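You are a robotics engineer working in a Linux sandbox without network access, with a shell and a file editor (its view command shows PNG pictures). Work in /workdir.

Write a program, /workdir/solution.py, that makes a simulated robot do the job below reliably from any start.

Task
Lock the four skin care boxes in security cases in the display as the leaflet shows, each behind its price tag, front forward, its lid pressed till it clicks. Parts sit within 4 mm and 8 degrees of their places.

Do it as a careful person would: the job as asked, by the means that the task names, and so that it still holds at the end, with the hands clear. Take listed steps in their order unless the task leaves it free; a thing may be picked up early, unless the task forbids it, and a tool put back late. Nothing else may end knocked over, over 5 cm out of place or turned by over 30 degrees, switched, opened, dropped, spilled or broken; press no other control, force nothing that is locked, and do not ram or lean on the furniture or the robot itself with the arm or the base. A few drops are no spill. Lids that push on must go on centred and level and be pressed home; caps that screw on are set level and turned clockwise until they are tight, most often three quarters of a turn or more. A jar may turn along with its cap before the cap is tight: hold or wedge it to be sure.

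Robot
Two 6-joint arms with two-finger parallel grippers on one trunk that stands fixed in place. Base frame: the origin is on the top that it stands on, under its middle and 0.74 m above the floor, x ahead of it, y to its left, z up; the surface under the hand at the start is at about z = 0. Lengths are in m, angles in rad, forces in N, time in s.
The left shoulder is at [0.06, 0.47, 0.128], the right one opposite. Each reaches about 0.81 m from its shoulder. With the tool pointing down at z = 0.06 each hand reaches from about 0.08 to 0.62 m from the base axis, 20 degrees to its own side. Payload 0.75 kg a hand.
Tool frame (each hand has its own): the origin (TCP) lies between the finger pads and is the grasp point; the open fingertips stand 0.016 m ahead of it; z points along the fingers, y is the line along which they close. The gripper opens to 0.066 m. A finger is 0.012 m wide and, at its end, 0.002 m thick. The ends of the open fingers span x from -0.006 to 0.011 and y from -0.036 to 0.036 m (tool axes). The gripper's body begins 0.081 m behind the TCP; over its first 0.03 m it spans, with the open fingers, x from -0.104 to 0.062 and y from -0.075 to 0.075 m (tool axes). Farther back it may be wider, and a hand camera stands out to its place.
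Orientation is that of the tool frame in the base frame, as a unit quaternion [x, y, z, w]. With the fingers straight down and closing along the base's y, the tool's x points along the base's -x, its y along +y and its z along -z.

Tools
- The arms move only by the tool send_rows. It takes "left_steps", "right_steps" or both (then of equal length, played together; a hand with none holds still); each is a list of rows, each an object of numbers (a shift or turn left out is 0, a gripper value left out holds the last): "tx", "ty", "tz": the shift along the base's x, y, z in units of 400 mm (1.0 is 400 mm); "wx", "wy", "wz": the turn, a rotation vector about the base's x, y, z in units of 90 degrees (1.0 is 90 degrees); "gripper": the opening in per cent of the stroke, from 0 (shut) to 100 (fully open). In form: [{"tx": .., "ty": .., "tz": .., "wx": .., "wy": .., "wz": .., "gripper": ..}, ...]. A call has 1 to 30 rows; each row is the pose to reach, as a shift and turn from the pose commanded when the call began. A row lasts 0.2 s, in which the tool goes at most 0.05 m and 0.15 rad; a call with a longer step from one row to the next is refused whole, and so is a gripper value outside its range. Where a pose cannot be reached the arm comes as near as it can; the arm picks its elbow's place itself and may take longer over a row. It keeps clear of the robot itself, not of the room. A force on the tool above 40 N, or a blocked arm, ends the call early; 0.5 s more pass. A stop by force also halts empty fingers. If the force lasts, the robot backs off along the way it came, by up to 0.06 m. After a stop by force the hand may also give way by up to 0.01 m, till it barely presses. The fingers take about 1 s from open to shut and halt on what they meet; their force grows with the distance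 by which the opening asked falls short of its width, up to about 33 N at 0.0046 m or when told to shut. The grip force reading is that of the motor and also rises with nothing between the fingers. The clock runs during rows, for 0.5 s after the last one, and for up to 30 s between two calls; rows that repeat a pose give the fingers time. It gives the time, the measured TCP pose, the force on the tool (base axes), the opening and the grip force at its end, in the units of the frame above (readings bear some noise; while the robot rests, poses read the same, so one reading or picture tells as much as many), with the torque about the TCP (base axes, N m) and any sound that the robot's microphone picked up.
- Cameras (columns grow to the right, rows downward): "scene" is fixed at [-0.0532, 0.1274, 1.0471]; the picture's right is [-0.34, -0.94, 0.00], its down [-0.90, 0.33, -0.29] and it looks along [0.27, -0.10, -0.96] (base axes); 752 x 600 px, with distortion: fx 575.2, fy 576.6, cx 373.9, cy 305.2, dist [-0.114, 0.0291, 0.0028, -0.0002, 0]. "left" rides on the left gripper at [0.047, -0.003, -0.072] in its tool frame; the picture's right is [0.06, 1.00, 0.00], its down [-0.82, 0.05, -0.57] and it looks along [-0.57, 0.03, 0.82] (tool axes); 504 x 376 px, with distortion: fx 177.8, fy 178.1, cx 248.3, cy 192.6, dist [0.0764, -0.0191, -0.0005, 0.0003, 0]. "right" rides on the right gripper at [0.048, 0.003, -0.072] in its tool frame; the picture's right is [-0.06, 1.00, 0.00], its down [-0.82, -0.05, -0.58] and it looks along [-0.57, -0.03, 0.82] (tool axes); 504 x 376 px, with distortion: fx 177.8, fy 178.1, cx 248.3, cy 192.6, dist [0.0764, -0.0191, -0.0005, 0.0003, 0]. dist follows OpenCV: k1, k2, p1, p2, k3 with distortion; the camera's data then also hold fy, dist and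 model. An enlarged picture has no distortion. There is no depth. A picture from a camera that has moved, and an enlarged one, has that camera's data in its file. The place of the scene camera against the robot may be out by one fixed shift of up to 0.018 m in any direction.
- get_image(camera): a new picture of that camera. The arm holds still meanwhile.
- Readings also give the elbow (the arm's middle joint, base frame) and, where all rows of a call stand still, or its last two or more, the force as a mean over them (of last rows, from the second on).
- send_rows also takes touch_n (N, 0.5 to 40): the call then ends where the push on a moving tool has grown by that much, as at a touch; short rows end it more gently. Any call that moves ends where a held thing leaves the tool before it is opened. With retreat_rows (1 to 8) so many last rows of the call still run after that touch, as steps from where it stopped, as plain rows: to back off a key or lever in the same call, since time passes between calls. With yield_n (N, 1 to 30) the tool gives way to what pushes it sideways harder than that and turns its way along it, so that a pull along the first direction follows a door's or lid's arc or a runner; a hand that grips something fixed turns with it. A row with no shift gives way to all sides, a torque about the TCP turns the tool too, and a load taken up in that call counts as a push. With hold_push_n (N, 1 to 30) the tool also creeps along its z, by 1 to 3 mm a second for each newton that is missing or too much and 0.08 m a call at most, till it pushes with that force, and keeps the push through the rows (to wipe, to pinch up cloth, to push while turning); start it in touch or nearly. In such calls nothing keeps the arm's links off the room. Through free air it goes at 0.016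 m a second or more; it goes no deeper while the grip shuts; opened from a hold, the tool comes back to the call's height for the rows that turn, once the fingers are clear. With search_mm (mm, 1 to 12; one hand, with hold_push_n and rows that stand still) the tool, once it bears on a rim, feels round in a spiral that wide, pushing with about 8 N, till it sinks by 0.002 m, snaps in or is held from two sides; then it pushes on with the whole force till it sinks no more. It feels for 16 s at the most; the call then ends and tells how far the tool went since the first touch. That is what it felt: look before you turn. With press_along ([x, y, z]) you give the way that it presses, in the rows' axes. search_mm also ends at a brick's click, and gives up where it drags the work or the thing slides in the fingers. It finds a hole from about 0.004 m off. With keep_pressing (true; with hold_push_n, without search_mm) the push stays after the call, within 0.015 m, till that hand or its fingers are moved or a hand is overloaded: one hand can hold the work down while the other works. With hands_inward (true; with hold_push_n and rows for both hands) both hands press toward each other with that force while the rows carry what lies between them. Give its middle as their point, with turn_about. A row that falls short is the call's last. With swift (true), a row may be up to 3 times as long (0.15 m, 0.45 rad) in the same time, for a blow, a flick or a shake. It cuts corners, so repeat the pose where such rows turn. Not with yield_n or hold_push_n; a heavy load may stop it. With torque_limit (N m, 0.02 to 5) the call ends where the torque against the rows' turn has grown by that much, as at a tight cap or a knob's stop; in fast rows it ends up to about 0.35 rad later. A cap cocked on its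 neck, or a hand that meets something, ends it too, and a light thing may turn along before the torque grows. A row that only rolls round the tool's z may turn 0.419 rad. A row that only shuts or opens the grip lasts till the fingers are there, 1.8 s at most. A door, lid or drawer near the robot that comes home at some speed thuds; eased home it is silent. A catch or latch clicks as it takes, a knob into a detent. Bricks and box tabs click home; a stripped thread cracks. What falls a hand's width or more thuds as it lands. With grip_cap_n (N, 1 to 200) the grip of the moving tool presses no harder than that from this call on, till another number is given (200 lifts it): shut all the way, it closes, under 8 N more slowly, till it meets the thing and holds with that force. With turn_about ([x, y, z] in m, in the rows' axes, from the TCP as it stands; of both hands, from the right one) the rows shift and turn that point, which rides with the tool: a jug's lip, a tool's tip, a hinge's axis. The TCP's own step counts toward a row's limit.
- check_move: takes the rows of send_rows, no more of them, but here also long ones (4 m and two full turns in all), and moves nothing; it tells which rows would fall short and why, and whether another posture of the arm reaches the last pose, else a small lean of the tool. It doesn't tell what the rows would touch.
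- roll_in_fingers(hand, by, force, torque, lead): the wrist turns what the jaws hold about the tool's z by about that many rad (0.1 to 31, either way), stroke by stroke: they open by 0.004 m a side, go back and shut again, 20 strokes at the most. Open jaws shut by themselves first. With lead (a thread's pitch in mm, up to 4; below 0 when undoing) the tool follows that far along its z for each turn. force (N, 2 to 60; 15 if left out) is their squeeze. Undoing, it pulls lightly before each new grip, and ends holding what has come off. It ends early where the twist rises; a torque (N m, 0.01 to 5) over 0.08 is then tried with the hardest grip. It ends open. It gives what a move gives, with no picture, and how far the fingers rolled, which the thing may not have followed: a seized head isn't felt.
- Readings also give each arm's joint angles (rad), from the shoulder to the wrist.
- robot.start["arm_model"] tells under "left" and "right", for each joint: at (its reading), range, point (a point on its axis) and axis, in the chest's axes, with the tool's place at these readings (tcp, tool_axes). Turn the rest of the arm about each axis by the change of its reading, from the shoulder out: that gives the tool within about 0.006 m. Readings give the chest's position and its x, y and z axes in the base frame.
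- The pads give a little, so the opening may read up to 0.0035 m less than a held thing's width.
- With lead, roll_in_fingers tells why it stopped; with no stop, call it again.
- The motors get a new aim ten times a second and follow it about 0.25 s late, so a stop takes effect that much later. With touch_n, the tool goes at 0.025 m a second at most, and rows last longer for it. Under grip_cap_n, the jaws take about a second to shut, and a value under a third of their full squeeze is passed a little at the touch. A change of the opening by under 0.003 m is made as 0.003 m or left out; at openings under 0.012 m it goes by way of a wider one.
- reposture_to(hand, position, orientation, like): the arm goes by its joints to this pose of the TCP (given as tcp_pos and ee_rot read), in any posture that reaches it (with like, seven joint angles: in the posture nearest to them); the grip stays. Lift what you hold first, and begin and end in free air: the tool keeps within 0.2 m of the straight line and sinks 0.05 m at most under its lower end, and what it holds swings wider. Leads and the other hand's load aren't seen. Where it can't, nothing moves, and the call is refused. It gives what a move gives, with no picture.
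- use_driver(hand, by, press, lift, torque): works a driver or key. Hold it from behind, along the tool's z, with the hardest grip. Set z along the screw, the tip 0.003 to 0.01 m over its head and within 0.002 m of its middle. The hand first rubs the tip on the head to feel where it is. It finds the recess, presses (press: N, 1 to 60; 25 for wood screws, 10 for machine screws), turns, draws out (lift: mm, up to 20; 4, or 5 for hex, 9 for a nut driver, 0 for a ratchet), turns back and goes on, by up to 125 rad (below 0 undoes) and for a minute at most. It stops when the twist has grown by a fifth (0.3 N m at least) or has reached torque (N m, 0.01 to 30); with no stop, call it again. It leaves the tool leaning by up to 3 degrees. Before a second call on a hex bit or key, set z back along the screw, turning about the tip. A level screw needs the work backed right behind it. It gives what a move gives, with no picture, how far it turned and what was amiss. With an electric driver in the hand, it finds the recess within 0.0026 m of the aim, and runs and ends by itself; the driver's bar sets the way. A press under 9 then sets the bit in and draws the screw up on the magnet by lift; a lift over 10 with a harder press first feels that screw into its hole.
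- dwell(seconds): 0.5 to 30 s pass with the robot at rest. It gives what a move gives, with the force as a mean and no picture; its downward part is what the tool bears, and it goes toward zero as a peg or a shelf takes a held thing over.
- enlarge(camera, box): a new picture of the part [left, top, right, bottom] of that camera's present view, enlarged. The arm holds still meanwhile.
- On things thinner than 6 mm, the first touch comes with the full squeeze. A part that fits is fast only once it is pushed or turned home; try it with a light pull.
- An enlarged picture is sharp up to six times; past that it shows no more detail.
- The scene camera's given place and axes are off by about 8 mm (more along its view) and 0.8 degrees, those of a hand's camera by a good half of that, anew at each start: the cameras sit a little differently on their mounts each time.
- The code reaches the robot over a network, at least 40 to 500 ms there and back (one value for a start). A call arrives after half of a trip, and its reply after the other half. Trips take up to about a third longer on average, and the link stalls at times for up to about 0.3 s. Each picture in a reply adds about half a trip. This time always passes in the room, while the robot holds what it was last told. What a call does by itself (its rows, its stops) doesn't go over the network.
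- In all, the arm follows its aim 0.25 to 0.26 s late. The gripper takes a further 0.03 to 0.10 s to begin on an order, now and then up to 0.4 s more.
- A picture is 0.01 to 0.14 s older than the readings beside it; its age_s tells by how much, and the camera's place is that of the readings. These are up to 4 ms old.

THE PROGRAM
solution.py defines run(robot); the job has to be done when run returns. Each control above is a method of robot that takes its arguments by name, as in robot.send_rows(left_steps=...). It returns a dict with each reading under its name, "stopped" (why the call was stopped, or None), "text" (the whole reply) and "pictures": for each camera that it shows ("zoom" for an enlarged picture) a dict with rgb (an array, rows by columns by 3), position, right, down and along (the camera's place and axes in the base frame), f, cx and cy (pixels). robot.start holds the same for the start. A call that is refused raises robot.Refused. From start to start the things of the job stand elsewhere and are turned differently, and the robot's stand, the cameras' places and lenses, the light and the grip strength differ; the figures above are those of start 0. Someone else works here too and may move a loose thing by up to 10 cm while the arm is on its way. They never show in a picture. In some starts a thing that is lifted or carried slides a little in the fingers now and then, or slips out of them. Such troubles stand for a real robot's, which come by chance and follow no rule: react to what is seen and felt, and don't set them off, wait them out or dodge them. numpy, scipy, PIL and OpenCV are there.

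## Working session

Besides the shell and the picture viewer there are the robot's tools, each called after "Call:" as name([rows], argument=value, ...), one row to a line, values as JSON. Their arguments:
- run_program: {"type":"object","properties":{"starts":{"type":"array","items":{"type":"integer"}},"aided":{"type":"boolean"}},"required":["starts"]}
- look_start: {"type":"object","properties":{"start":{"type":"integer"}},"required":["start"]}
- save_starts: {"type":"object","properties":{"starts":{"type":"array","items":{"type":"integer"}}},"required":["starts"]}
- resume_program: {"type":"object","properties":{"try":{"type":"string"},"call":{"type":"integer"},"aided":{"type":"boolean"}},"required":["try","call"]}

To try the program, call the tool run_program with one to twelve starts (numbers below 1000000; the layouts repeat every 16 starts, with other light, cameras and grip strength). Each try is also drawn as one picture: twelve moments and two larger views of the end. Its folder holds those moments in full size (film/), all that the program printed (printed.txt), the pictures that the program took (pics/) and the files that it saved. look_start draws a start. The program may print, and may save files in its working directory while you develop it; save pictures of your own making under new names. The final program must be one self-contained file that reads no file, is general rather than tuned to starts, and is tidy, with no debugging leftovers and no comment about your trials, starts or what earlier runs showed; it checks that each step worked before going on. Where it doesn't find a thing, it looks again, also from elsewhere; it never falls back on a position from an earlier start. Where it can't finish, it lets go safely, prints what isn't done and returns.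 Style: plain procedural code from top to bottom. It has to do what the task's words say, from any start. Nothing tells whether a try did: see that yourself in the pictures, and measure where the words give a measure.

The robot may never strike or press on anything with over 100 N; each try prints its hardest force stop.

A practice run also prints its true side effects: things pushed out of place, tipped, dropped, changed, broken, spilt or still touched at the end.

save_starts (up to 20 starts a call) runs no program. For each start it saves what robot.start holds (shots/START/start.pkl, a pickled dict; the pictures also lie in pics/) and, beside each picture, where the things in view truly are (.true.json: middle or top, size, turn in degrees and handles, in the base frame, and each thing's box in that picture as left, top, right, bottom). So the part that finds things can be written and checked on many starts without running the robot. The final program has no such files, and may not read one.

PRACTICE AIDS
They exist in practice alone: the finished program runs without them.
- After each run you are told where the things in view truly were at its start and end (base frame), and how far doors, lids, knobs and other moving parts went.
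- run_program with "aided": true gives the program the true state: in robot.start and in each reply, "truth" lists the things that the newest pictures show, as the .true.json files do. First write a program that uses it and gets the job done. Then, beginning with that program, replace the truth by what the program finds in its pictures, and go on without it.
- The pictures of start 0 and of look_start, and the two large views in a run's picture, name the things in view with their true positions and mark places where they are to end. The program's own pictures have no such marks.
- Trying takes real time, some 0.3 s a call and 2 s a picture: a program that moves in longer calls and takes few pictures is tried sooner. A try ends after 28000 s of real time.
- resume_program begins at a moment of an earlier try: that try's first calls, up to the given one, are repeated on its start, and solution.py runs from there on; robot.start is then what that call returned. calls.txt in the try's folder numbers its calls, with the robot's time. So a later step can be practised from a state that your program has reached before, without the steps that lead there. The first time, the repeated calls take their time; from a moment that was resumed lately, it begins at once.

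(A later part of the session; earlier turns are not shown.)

```bash
cd /workdir; ./build.sh final; cp solution.py /tmp/final_v6.py; rm -rf /tmp/src_v6; cp -r src /tmp/src_v6; cat src/20_vision.py; cat src/25_search.py
```

```text
2028 solution.py


# ---------------------------------------------------------------- fitting shapes to pictures

def prepare(raw):
    """A picture without distortion, with its camera's given pose."""
    rgb = raw["rgb"].astype(np.float32)
    h, w = rgb.shape[:2]
    free = np.ones((h, w), np.uint8)
    if "dist" in raw:
        given = np.array([[raw["f"], 0, raw["cx"]], [0, raw["fy"], raw["cy"]], [0, 0, 1]])
        plain = np.array([[raw["f"], 0, raw["cx"]], [0, raw["f"], raw["cy"]], [0, 0, 1]])
        u, v = cv2.initUndistortRectifyMap(given, np.array(raw["dist"], float), None, plain, (w, h), cv2.CV_32FC1)
        rgb = cv2.remap(rgb, u, v, cv2.INTER_CUBIC, borderMode=cv2.BORDER_REPLICATE)
        free = ((u >= 0) & (u <= w - 1) & (v >= 0) & (v <= h - 1)).astype(np.uint8)
    free = cv2.erode(free, np.ones((5, 5), np.uint8), borderValue=0)
    axes = Rotation.from_matrix(np.c_[raw["right"], raw["down"], raw["along"]]).as_matrix()
    return dict(rgb=cv2.GaussianBlur(rgb, (0, 0), 0.6), free=free, f=raw["f"], barrel=raw.get("dist", [0, 0])[:2],
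                centre=np.array([raw["cx"], raw["cy"]]), given=pose(raw["position"], axes))


def project(picture, camera, points):
    """Pixels and depths of points."""
    local = (np.asarray(points) - camera[:3, 3]) @ camera[:3, :3]
    depth = np.maximum(local[..., 2], 1e-3)
    return picture["centre"] + picture["f"] * local[..., :2] / depth[..., None], depth


def pixels_at(image, uv):
    flat = uv.reshape(len(uv), -1, 2).astype(np.float32)
    values = cv2.remap(image, flat, None, cv2.INTER_LINEAR, borderMode=cv2.BORDER_REPLICATE)
    return values.reshape(uv.shape[:-1] + image.shape[2:])


def in_view(picture, uv):
    h, w = picture["free"].shape
    at = np.clip(np.rint(uv), 0, [w - 1, h - 1]).astype(int)
    return picture["free"][at[..., 1], at[..., 0]] > 0


def solid_blocks(things):
    return [(thing["pose"] @ pose(middle), size) for thing in things for middle, size in SHAPE[thing["kind"]]["blocks"]]


def hidden(eye, points, blocks, margin=-0.3 * MM):
    """Which points have one of the blocks between them and the eye."""
    result = np.zeros(len(points), bool)
    for T, size in blocks:
        start = (eye - T[:3, 3]) @ T[:3, :3]
        way = (points - eye) @ T[:3, :3] + 1e-12
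        a, b = (-size / 2 - margin - start) / way, (size / 2 + margin - start) / way
        enter, leave = np.minimum(a, b).max(axis=1), np.maximum(a, b).min(axis=1)
        result |= (enter < leave) & (leave > 0) & (enter < 1)
    return result


def visible_edges(picture, camera, thing, others=()):
    """The edge samples of a thing that the picture should show."""
    T, eye = thing["pose"], camera[:3, 3]
    shape = SHAPE[thing["kind"] + " side on" * side_on(thing, eye)]
    sight = unit(place(inverse(T), eye) - shape["point"])
    facing, beyond = (shape["normal"] * sight).sum(1), (shape["other"] * sight).sum(1)
    higher = (shape["normal"] - shape["other"]) @ T[2, :3] > 0.7
    keep = np.flatnonzero((facing > 0) & ((beyond <= 0) | (higher & (beyond > 0.1))))
    points = place(T, shape["point"][keep])
    uv, depth = project(picture, camera, points)
    good = in_view(picture, uv) & (depth > 0.02)
    if good.any():
        good[good] = ~(hidden(eye, points[good], solid_blocks([thing]))
                       | hidden(eye, points[good], solid_blocks(o for o in others if o is not thing), 0.5 * MM))
    keep, points, uv, depth = keep[good], points[good], uv[good], depth[good]
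    run = project(picture, camera, points + MM * shape["along"][keep] @ T[:3, :3].T)[0] - uv
    across = unit(run)[:, ::-1] * [-1, 1]
    inward = project(picture, camera, points + MM * shape["inward"][keep] @ T[:3, :3].T)[0] - uv
    reach = (across * inward).sum(1)
    return dict(point=shape["point"][keep], uv=uv, depth=depth, run=run, across=across * np.where(reach < 0, -1, 1)[:, None],
                colour=np.where(beyond[keep, None] <= 0, shape["outline"][keep], shape["crease"][keep]),
                width=shape["width"][keep] / MM * np.abs(reach), line=shape["width"][keep] > 0,
                sure=beyond[keep] <= 0, number=shape["number"][keep], weight=np.clip(norm(run) * 4 / 5, 0, 1))


def edge_response(picture, edges, reach):
    """How well each sample's edge shows at whole pixels from -reach to reach across it."""
    gap = np.where(edges["line"], np.clip(np.rint(edges["width"] / 2 + 1.3), 2, 6), 1).astype(int)
    pad = int(gap.max())
    steps = np.arange(-reach - pad, reach + pad + 1)
    run = unit(edges["run"]) * np.clip(norm(edges["run"]) * 0.8, 0.8, 3)[:, None]
    uv = (edges["uv"][:, None, None] + steps[:, None, None] * edges["across"][:, None, None]
          + np.arange(-2, 3)[:, None] * run[:, None, None])
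    profile = np.einsum("nstc,nc->ns", pixels_at(picture["rgb"], uv), edges["colour"]) / 5
    at = np.arange(pad, pad + 2 * reach + 1)
    inner = np.take_along_axis(profile, at + gap[:, None], axis=1)
    outer = np.take_along_axis(profile, at - gap[:, None], axis=1)
    ridge = 1.5 * (profile[:, at] - 0.65 * np.maximum(inner, outer) - 0.35 * np.minimum(inner, outer))
    response = np.where(edges["line"][:, None], ridge, inner - outer)
    return response * in_view(picture, uv[:, at, 2])


def edge_points(picture, edges, reach):
    """For each sample, the best edge within reach: its distance in pixels and how far to trust it."""
    response = edge_response(picture, edges, reach + 1)
    before, middle, after = response[:, :-2], response[:, 1:-1], response[:, 2:]
    steps = np.arange(-reach, reach + 1)
    merit = np.sqrt(np.maximum(middle, 0)) * np.exp(-0.7 * (steps / reach) ** 2)
    merit *= (middle >= before) & (middle > after) & (before != 0) & (after != 0)
    best = merit.argmax(axis=1)
    rows = np.arange(len(best))
    a, b, c = before[rows, best], middle[rows, best], after[rows, best]
    distance = steps[best] + np.clip(0.5 * (a - c) / np.minimum(a - 2 * b + c, -1e-6), -0.5, 0.5)
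    return distance, np.clip((b - 2.0) / 6.0, 0, 1) * (merit[rows, best] > 0)


def pixel_gradient(picture, camera, points, across):
    """Change of each point's pixel across its edge per metre that the point moves."""
    local = (points - camera[:3, 3]) @ camera[:3, :3]
    slope = np.c_[across, -(across * local[:, :2]).sum(1) / local[:, 2]] * (picture["f"] / local[:, 2:])
    return slope @ camera[:3, :3].T


def steady(T):
    """A camera whose pose is not to be refined."""
    return dict(pose=T, cov=spread(0.001, 0.001))


def fit(pictures, camera, things, reaches=(8, 5, 3, 2, 2), others=()):
    """Refine a camera and things on pictures of that camera.

    Each is a dict with a pose and its covariance; an optional "prior" is the pose that the covariance
    belongs to.  A thing marked "held" rides with the camera.  Refined copies come back, the things
    with "support", the share of their expected edges that was found, and "seen", the amount of them.
    """
    bodies = [dict(body) for body in [camera] + list(things)]
    priors = [body.pop("prior", body["pose"]) for body in bodies]
    trusts = [np.linalg.inv(body["cov"]) for body in bodies]
    first = bodies[0]["pose"]
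    size = 6 * len(bodies)
    for reach in reaches:
        found = []
        for k, thing in enumerate(bodies[1:], 1):
            for picture in pictures:
                edges = visible_edges(picture, bodies[0]["pose"], thing, bodies[1:] + list(others))
                if len(edges["uv"]) >= 4:
                    distance, trust = edge_points(picture, edges, reach)
                    share = np.bincount(edges["number"], edges["weight"])[edges["number"]]
                    noise = 0.3 ** 2 + (0.15 * MM * picture["f"] / edges["depth"]) ** 2
                    found.append(dict(edges, k=k, picture=picture, trust=trust, noise=noise,
                                      goal=edges["uv"] + distance[:, None] * edges["across"],
                                      worth=edges["weight"] / np.maximum(1, share / 3) / noise))
        for narrow in (1.0, 0.7, 0.5):
            H, g = np.zeros((size, size)), np.zeros(size)
            eye = bodies[0]["pose"]
            carried = eye @ inverse(first)
            for k, body in enumerate(bodies):
                block = slice(6 * k, 6 * k + 6)
                H[block, block] += trusts[k]
                g[block] += trusts[k] @ offset(carried @ priors[k] if body.get("held") else priors[k], body["pose"])
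            for m in found:
                thing = bodies[m["k"]]
                points = place(thing["pose"], m["point"])
                m["miss"] = ((m["goal"] - project(m["picture"], eye, points)[0]) * m["across"]).sum(1)
                slope = pixel_gradient(m["picture"], eye, points, m["across"])
                J = np.c_[-slope, -np.cross(points - eye[:3, 3], slope), slope, np.cross(points - thing["pose"][:3, 3], slope)]
                if thing.get("held"):
                    J[:, :6] = 0
                scale = np.maximum(0.5 * reach * narrow, 1.5 * np.sqrt(m["noise"]))
                w = m["worth"] * m["trust"] / (1 + (m["miss"] / scale) ** 2) ** 2
                at = np.r_[0:6, 6 * m["k"]:6 * m["k"] + 6]
                H[np.ix_(at, at)] += (J.T * w) @ J
                g[at] += (J.T * w) @ m["miss"]
            step = np.linalg.solve(H, g).reshape(-1, 6)
            for body, d in zip(bodies, step):
                body["pose"] = nudged(body["pose"], d)
            for thing in bodies[1:]:
                if thing.get("held"):
                    thing["pose"] = bodies[0]["pose"] @ inverse(eye) @ thing["pose"]
    cov = np.linalg.inv(H)
    for k, body in enumerate(bodies):
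        own = [m for m in found if m["k"] == k]
        body["cov"] = cov[6 * k:6 * k + 6, 6 * k:6 * k + 6]
        body["seen"] = sum(m["weight"] @ m["sure"] for m in own)
        matched = sum((m["weight"] * m["trust"]) @ (m["sure"] & (m["miss"] ** 2 < 9 * m["noise"])) for m in own)
        body["support"] = min(1, matched / max(body["seen"], 1e-6) * (1.25 if side_on(body, eye[:3, 3]) else 1))
    return bodies[0], bodies[1:]


def best_shifts(picture, edge_sets, radius, step, count=3):
    """The shifts in pixels under which the edges match the picture best, with their scores from 0 to 1."""
    edges = {key: np.concatenate([e[key] for e in edge_sets]) for key in edge_sets[0]}
    if edges["weight"].sum() < 3:
        return []
    marks = np.linspace(0, edges["weight"].sum(), int(min(edges["weight"].sum() * 1.5, 260)) + 2)[1:-1]
    edges = {key: value[np.searchsorted(np.cumsum(edges["weight"]), marks)] for key, value in edges.items()}
    if ("soft", step) not in picture:
        picture["soft", step] = cv2.GaussianBlur(picture["rgb"], (0, 0), 0.55 * step)
    ticks = np.arange(-int(radius / step), int(radius / step) + 1) * step
    shifts = np.stack(np.meshgrid(ticks, ticks), axis=-1)
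    uv = (edges["uv"][:, None] + shifts.reshape(-1, 2)).astype(np.float32)
    gap = np.where(edges["line"], np.maximum(edges["width"] / 2 + 1.3, 1.3 * step), max(1, 0.7 * step))
    side = (gap[:, None] * edges["across"])[:, None].astype(np.float32)
    inner, middle, outer = [(pixels_at(picture["soft", step], uv + s * side) @ edges["colour"][:, :, None].astype(np.float32))[..., 0]
                            for s in (1, 0, -1)]
    response = np.where(edges["line"][:, None], 2 * (middle - 0.65 * np.maximum(inner, outer) - 0.35 * np.minimum(inner, outer)), inner - outer)
    score = np.where(in_view(picture, uv), np.tanh(np.maximum(response, -5) / 10), 0.1).mean(axis=0).reshape(len(ticks), -1)
    score = (score * (1 - 0.15 * (norm(shifts) / radius) ** 2)).astype(np.float32)
    peaks = np.argwhere(score >= cv2.dilate(score, np.ones((5, 5), np.uint8)))
    peaks = sorted(peaks, key=lambda at: -score[at[0], at[1]])[:count]
    return [(shifts[i, j], float(score[i, j])) for i, j in peaks]


def swung(picture, camera, uv, shift):
    """The camera turned so that what it shows at uv moves by shift."""
    before, after = [unit(np.r_[at - picture["centre"], picture["f"]]) for at in (uv, uv + shift)]
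    return nudged(camera, np.r_[0, 0, 0, camera[:3, :3] @ np.cross(after, before)])


def align(picture, camera, things, others, blur):
    """Fit a camera whose aim may be out by so many pixels; the best fit comes back."""
    eye = camera["pose"]
    guesses = [(0, eye)]
    if blur > 4:
        step = max(2, round(blur / 12))
        roll = 2 * np.sqrt(eye[:3, 2] @ camera["cov"][3:, 3:] @ eye[:3, 2])
        guesses = []
        for turn in np.arange(-int(roll / 0.04), int(roll / 0.04) + 1) * 0.04:
            rolled = eye @ pose(R=rot_z(turn))
            edges = [visible_edges(picture, rolled, thing, others) for thing in things if not thing.get("held")]
            for shift, score in best_shifts(picture, edges, blur, step) if edges else []:
                middle = np.concatenate([e["uv"] for e in edges]).mean(axis=0)
                guesses.append((score, swung(picture, rolled, middle, shift)))
        guesses = sorted(guesses, key=lambda guess: -guess[0])[:4] or [(0, eye)]
    fits = []
    for _, guess in guesses:
        start = [dict(thing, pose=guess @ inverse(eye) @ thing["pose"]) if thing.get("held") else thing for thing in things]
        fits.append(fit([picture], dict(camera, pose=guess, prior=eye), start, (8, 6, 4, 3, 2, 2) if blur > 4 else (5, 3, 2, 2), others))
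        if match(fits[-1][1]) > 0.75:
            break
    return max(fits, key=lambda result: match(result[1]))


def match(things):
    """The share of the expected edges of these fitted things that was found, if they are enough to go by."""
    seen = np.array([min(thing["seen"], 60) * (not thing.get("held")) for thing in things])
    return seen @ [thing["support"] for thing in things] / max(seen.sum(), 14)


# ---------------------------------------------------------------- searching a picture for things

COUNT = {"leaflet": 1, "display": 1, "serum": 1, "night cream": 1, "day cream": 1, "sun fluid": 1,
         "tall lid": 2, "wide lid": 2, "tall case": 2, "wide case": 2}
# A material's hue, how far it may stray, and its least and greatest lightness, all against the table's colour.
MATERIAL = {"leaflet": ((0.90, 0.97, 1.13), 0.1, 0.95, 3.0), "display": ((0.87, 0.95, 1.18), 0.25, 0.05, 0.75),
            "serum": ((0.80, 0.70, 1.50), 0.25, 0.15, 1.6), "night cream": ((1.77, 0.54, 0.69), 0.33, 0.15, 1.6),
            "day cream": ((0.40, 1.16, 1.45), 0.33, 0.15, 1.6), "sun fluid": ((1.60, 0.94, 0.46), 0.33, 0.15, 1.6),
            "lid": ((0.87, 0.95, 1.18), 0.25, 0.05, 0.75), "knob": ((0.82, 0.95, 1.23), 0.13, 0.7, 1.6),
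            "case": ((0.85, 0.96, 1.19), 0.13, 0.5, 1.3), "rail": ((0.95, 1.3, 0.75), 0.25, 0.2, 1.8)}
CELL = 4 * MM
TABLE = np.stack(np.meshgrid(np.arange(-0.08, 0.84, CELL), np.arange(-0.62, 0.62, CELL), [0.0], indexing="ij"), axis=-1)[:, :, 0]
# The robot's own feet on the table: middle and radius.
FEET = (((0.0, 0.0), 0.05), ((0.06, 0.47), 0.1), ((0.06, -0.47), 0.1))


def material_of(kind):
    return kind if kind in MATERIAL else kind.split()[1]


def resting(shift_mm, turn_deg):
    """Covariance of a thing that rests on something level."""
    return spread(np.array([shift_mm, shift_mm, 0.15]), np.array([0.05, 0.05, turn_deg]))


def table_colour(picture, camera):
    uv, depth = project(picture, camera, TABLE[25:150:2, 25:-25:2])
    colours = pixels_at(picture["rgb"], uv)[in_view(picture, uv) & (depth > 0.02)]
    warmth = (colours[:, 0] - colours[:, 2]) / (colours.sum(axis=1) + 1)
    plain = (warmth > 0.04) & (warmth < 0.2) & (colours[:, 1] > colours[:, 2])
    return np.median(colours[plain], axis=0) if plain.sum() > 20 else np.array([130.0, 118.0, 96.0])


def likeness(picture, camera, material, points):
    """How much the picture shows this material at these points, from 0 to 1."""
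    if "table" not in picture:
        picture["table"] = table_colour(picture, camera)
    hue, stray, dim, bright = MATERIAL[material]
    uv, depth = project(picture, camera, points)
    colour = np.maximum(pixels_at(picture["rgb"], uv), 1) / picture["table"]
    light = colour.mean(axis=-1)
    alike = np.exp(-(norm(colour / light[..., None] - hue) / stray) ** 4)
    return alike * np.clip(np.minimum(light - dim, bright - light) / 0.1 + 0.5, 0, 1) * in_view(picture, uv) * (depth > 0.02)


def blurred(grid, width):
    return cv2.GaussianBlur(grid, (0, 0), width / CELL, borderType=cv2.BORDER_CONSTANT)


def seeds(picture, camera, kind, known, fallen):
    """Places where a patch of this kind's material shows.  An upright lid is told by its knob, the display by its rail."""
    material, width = material_of(kind), np.sqrt(SIZE[kind][:2].prod())
    height = solid_blocks([dict(kind=kind, pose=stances(kind, False)[0])])[0][0][2, 3]
    points = TABLE + UP * (SIZE[kind][2] if material in ("lid", "display") else height)
    alike = likeness(picture, camera, material, points)
    lit = alike > 0.05
    alike[lit] *= ~hidden(camera[:3, 3], points[lit] + 0.02 * (points[lit] - camera[:3, 3]), solid_blocks(known), 3 * MM)
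    for middle, radius in FEET:
        alike[norm(TABLE[..., :2] - middle) < radius] = 0
    merits = [blurred(alike, 0.3 * width) - 0.7 * blurred(alike, 0.9 * width)]
    if material == "lid":
        hole = cv2.morphologyEx(alike, cv2.MORPH_CLOSE, np.ones((8, 8), np.uint8), borderValue=0) - alike
        merits = [blurred(hole * likeness(picture, camera, "knob", points), 8 * MM)] + merits * fallen
    if material == "display":
        merits = [100 * blurred(likeness(picture, camera, "rail", points), 0.5 * width) * blurred(alike, 0.3 * width)]
    places, span = [], 2 * int(0.4 * width / CELL) + 1
    for merit in merits:
        peaks = np.argwhere((merit >= cv2.dilate(merit, np.ones((span, span), np.uint8))) & (merit > 0.1))
        for i, j in sorted(peaks, key=lambda at: -merit[at[0], at[1]])[:4 if kind in MATERIAL else 12]:
            patch = alike * (norm(points - points[i, j]) < 1.2 * SIZE[kind].max())
            point = np.tensordot(patch, points) / patch.sum() if kind in BOXES else points[i, j]
            places.append(sighted(picture, camera, project(picture, camera, point)[0], height))
    return places


def stances(kind, fallen):
    """The ways in which a thing can rest on the table."""
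    size = SIZE[kind]
    if kind == "leaflet":
        return [pose(UP * 0.135, rot_z(a * DEG) @ rot_x(60 * DEG)) for a in range(-130, -49, 5)]
    if kind == "display":
        return [pose(UP * size[2] / 2, rot_z(a * DEG)) for a in range(-130, -49, 5)]
    square = size[0] == size[1]
    ways = [(np.eye(3), size[2], 90 if square else 180)]
    if fallen:
        round_about = 180 if kind in BOXES else 360
        ways += [(rot_x(90 * DEG), size[1], round_about)] + [(rot_y(90 * DEG), size[0], round_about)] * (not square)
        ways += [(rot_x(180 * DEG), size[2], ways[0][2])] * (kind not in BOXES)
    return [pose(UP * height / 2, rot_z(a * DEG) @ R) for R, height, turn in ways for a in range(0, turn, 15)]


def filled(picture, camera, thing, known):
    """How much of a thing's opaque body shows its material."""
    T, size = solid_blocks([thing])[0]
    points = place(T, np.array(list(itertools.product((-0.35, 0, 0.35), repeat=3))) * size)
    points = points[in_view(picture, project(picture, camera, points)[0]) & ~hidden(camera[:3, 3], points, solid_blocks(known))]
    return likeness(picture, camera, material_of(thing["kind"]), points[None]).mean() if len(points) else 0.0


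def best_near(picture, camera, kind, seed, known, fallen):
    """The pose near a seed in which a thing of this kind fits the picture best."""
    eye = camera["pose"]
    uv, depth = project(picture, eye, seed)
    radius = (12 * MM + 0.22 * SIZE[kind].max()) * picture["f"] / depth
    guesses = []
    for T in stances(kind, fallen):
        body = solid_blocks([dict(kind=kind, pose=T)])[0][0][:3, 3]
        edges = visible_edges(picture, eye, dict(kind=kind, pose=shifted(T, sighted(picture, eye, uv, body[2]) - body)), known)
        for shift, score in best_shifts(picture, [edges], radius, max(1, round(radius / 11)), 1):
            guesses.append((score, shifted(T, sighted(picture, eye, uv + shift, body[2]) - body)))
    fits = []
    first = int(np.clip(0.3 * radius, 3, 9))
    for _, T in sorted(guesses, key=lambda guess: -guess[0])[:4 if fallen else 2]:
        refined, (thing,) = fit([picture], camera, [dict(kind=kind, pose=T, cov=resting(30, 20))], (first, first // 2 + 1, 2, 2), known)
        merit = thing["support"] * min(1, 0.4 + filled(picture, refined["pose"], thing, known)) * min(1, thing["seen"] / 8)
        middle = sighted(picture, eye, project(picture, refined["pose"], thing["pose"][:3, 3])[0], T[2, 3])
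        fits.append(dict(thing, merit=merit, pose=pose(middle, thing["pose"][:3, :3]), cov=resting(10, 5)))
    return max(fits, key=lambda thing: thing["merit"], default=None)


def sighted(picture, camera, uv, height):
    """The point at this height that a pixel shows."""
    ray = camera[:3, :3] @ np.r_[uv - picture["centre"], picture["f"]]
    return camera[:3, 3] + ray * (height - camera[2, 3]) / min(ray[2], -1e-3)


def overlap(a, b):
    """Whether two things would stand in each other."""
    return clearance([pose()], bounds([a]), bounds([b])) < -6 * MM


def search(picture, camera, wanted, known, fallen=False):
    """Look all over a picture for the wanted kinds (one entry a thing); those that are found come back."""
    wanted, found = list(wanted), []
    for material in MATERIAL:
        kinds = [kind for kind in COUNT if kind in wanted and material_of(kind) == material]
        others = list(known) + found
        places = seeds(picture, camera["pose"], kinds[0], others, fallen) if kinds else []
        options = [best_near(picture, camera, kind, seed, others, fallen) for seed in places for kind in kinds]
        for thing in sorted(filter(None, options), key=lambda thing: -thing["merit"]):
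            if thing["merit"] > 0.5 and thing["kind"] in wanted and not any(overlap(thing, o) for o in list(known) + found):
                wanted.remove(thing["kind"])
                found.append(thing)
    return found


# ---------------------------------------------------------------- reading a box's front and a lid's top

# Bands of light print on a face: from and to in shares of its height, counted from the top, and strength.
PRINT_BACK = ((0.11, 0.56, 0.25), (0.63, 0.91, 1.0))
PRINT_FRONT = {"serum": ((0.31, 0.43, 0.4), (0.55, 0.62, 1.0), (0.75, 0.81, 0.3)),
               "sun fluid": ((0.31, 0.43, 0.3), (0.49, 0.67, 1.0), (0.75, 0.81, 0.25)),
               "night cream": ((0.28, 0.41, 0.6), (0.45, 0.72, 1.0), (0.75, 0.8, 0.3)),
               "day cream": ((0.28, 0.41, 0.7), (0.45, 0.72, 0.9), (0.75, 0.8, 0.3))}
INK = {"serum": (0.3, 0.7, 0), "night cream": (0, 0.6, 0.4), "day cream": (0.9, 0.1, 0), "sun fluid": (0, 0.3, 0.7)}


def symmetries(kind, tumbled=False):
    """The turns that map a thing's outline on itself."""
    turns = [rot_z(a * DEG) for a in range(0, 360, 90 if SIZE[kind][0] == SIZE[kind][1] else 180)]
    return [pose(R=R) for R in turns + [R @ rot_x(np.pi) for R in turns] * tumbled]


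def print_match(picture, camera, kind, T, bands, known):
    """How well the face of a box towards its -y shows these bands of print; 0 where it isn't seen well."""
    share = np.linspace(0.06, 0.95, 60)
    across, down = np.meshgrid(np.linspace(-0.33, 0.33, 15), share)
    points = place(T, np.stack([across, np.full_like(down, -0.5), 0.5 - down], axis=-1) * SIZE[kind])
    uv = project(picture, camera, points)[0]
    slant = -T[:3, 1] @ unit(camera[:3, 3] - points[30, 7])
    clear = in_view(picture, uv).ravel() & ~hidden(camera[:3, 3], points.reshape(-1, 3), solid_blocks(known), MM)
    if slant < 0.13 or clear.mean() < 0.97 or norm(uv[0, 7] - uv[-1, 7]) < 18:
        return 0.0
    pattern = sum(level * ((share > a) & (share < b)) for a, b, level in bands)
    profiles = np.c_[(pixels_at(picture["rgb"], uv) @ INK[kind]).mean(axis=1), np.convolve(pattern, np.hanning(6), "same")]
    trend = np.vander(share, 2)
    seen, wanted = (profiles - trend @ np.linalg.lstsq(trend, profiles, rcond=None)[0]).T
    return seen @ unit(wanted) / np.sqrt(seen @ seen + 1.2 ** 2 * len(seen))


def read_front(picture, camera, thing, others):
    """Turn a box's frame so that its printed front lies towards -y, if the picture tells."""
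    kind = thing["kind"]
    poses = [thing["pose"] @ S for S in symmetries(kind, thing.get("tumbled", False))]
    scores = np.array([print_match(picture, camera, kind, T, PRINT_FRONT[kind], others)
                       + print_match(picture, camera, kind, T @ pose(R=rot_z(np.pi)), PRINT_BACK, others) for T in poses])
    second, best = np.sort(scores)[-2:]
    if best > 0.62 and best - second > 0.25:
        thing.update(pose=poses[scores.argmax()], read=True)


def read_knob(picture, camera, thing, others):
    """Turn a lid's frame so that its knob lies towards +z, if the picture tells."""
    T, top = thing["pose"], SIZE[thing["kind"]][2] / 2
    sight = unit(camera[:3, 3] - T[:3, 3])
    away, facing = sorted([T, T @ pose(-UP * LID_KNOB, rot_x(np.pi))], key=lambda T: T[:3, 2] @ sight)
    points = place(facing, np.r_[circle(0, 0, top, 6 * MM, 8), circle(0, 0, top - LID_KNOB, 17 * MM, 8)])
    uv = project(picture, camera, points)[0]
    if facing[:3, 2] @ sight > 0.35 and in_view(picture, uv).all() and not hidden(camera[:3, 3], points, solid_blocks(others), MM).any():
        knob, face = (pixels_at(picture["rgb"], uv.reshape(2, 8, 2)) @ LIGHT + 3)
        true = facing if np.sort(knob / face)[2] > 1.25 else away
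        thing.update(pose=shifted(true, UP * (T[2, 3] - true[2, 3])), read=True)


def unread(thing):
    """Whether a thing's outline leaves open which way round it is."""
    return not thing.get("read") and (thing["kind"] in BOXES or "lid" in thing["kind"] and thing.get("tumbled", False))


def read(picture, camera, thing, known):
    if unread(thing):
        (read_front if thing["kind"] in BOXES else read_knob)(picture, camera, thing, [other for other in known if other is not thing])
```

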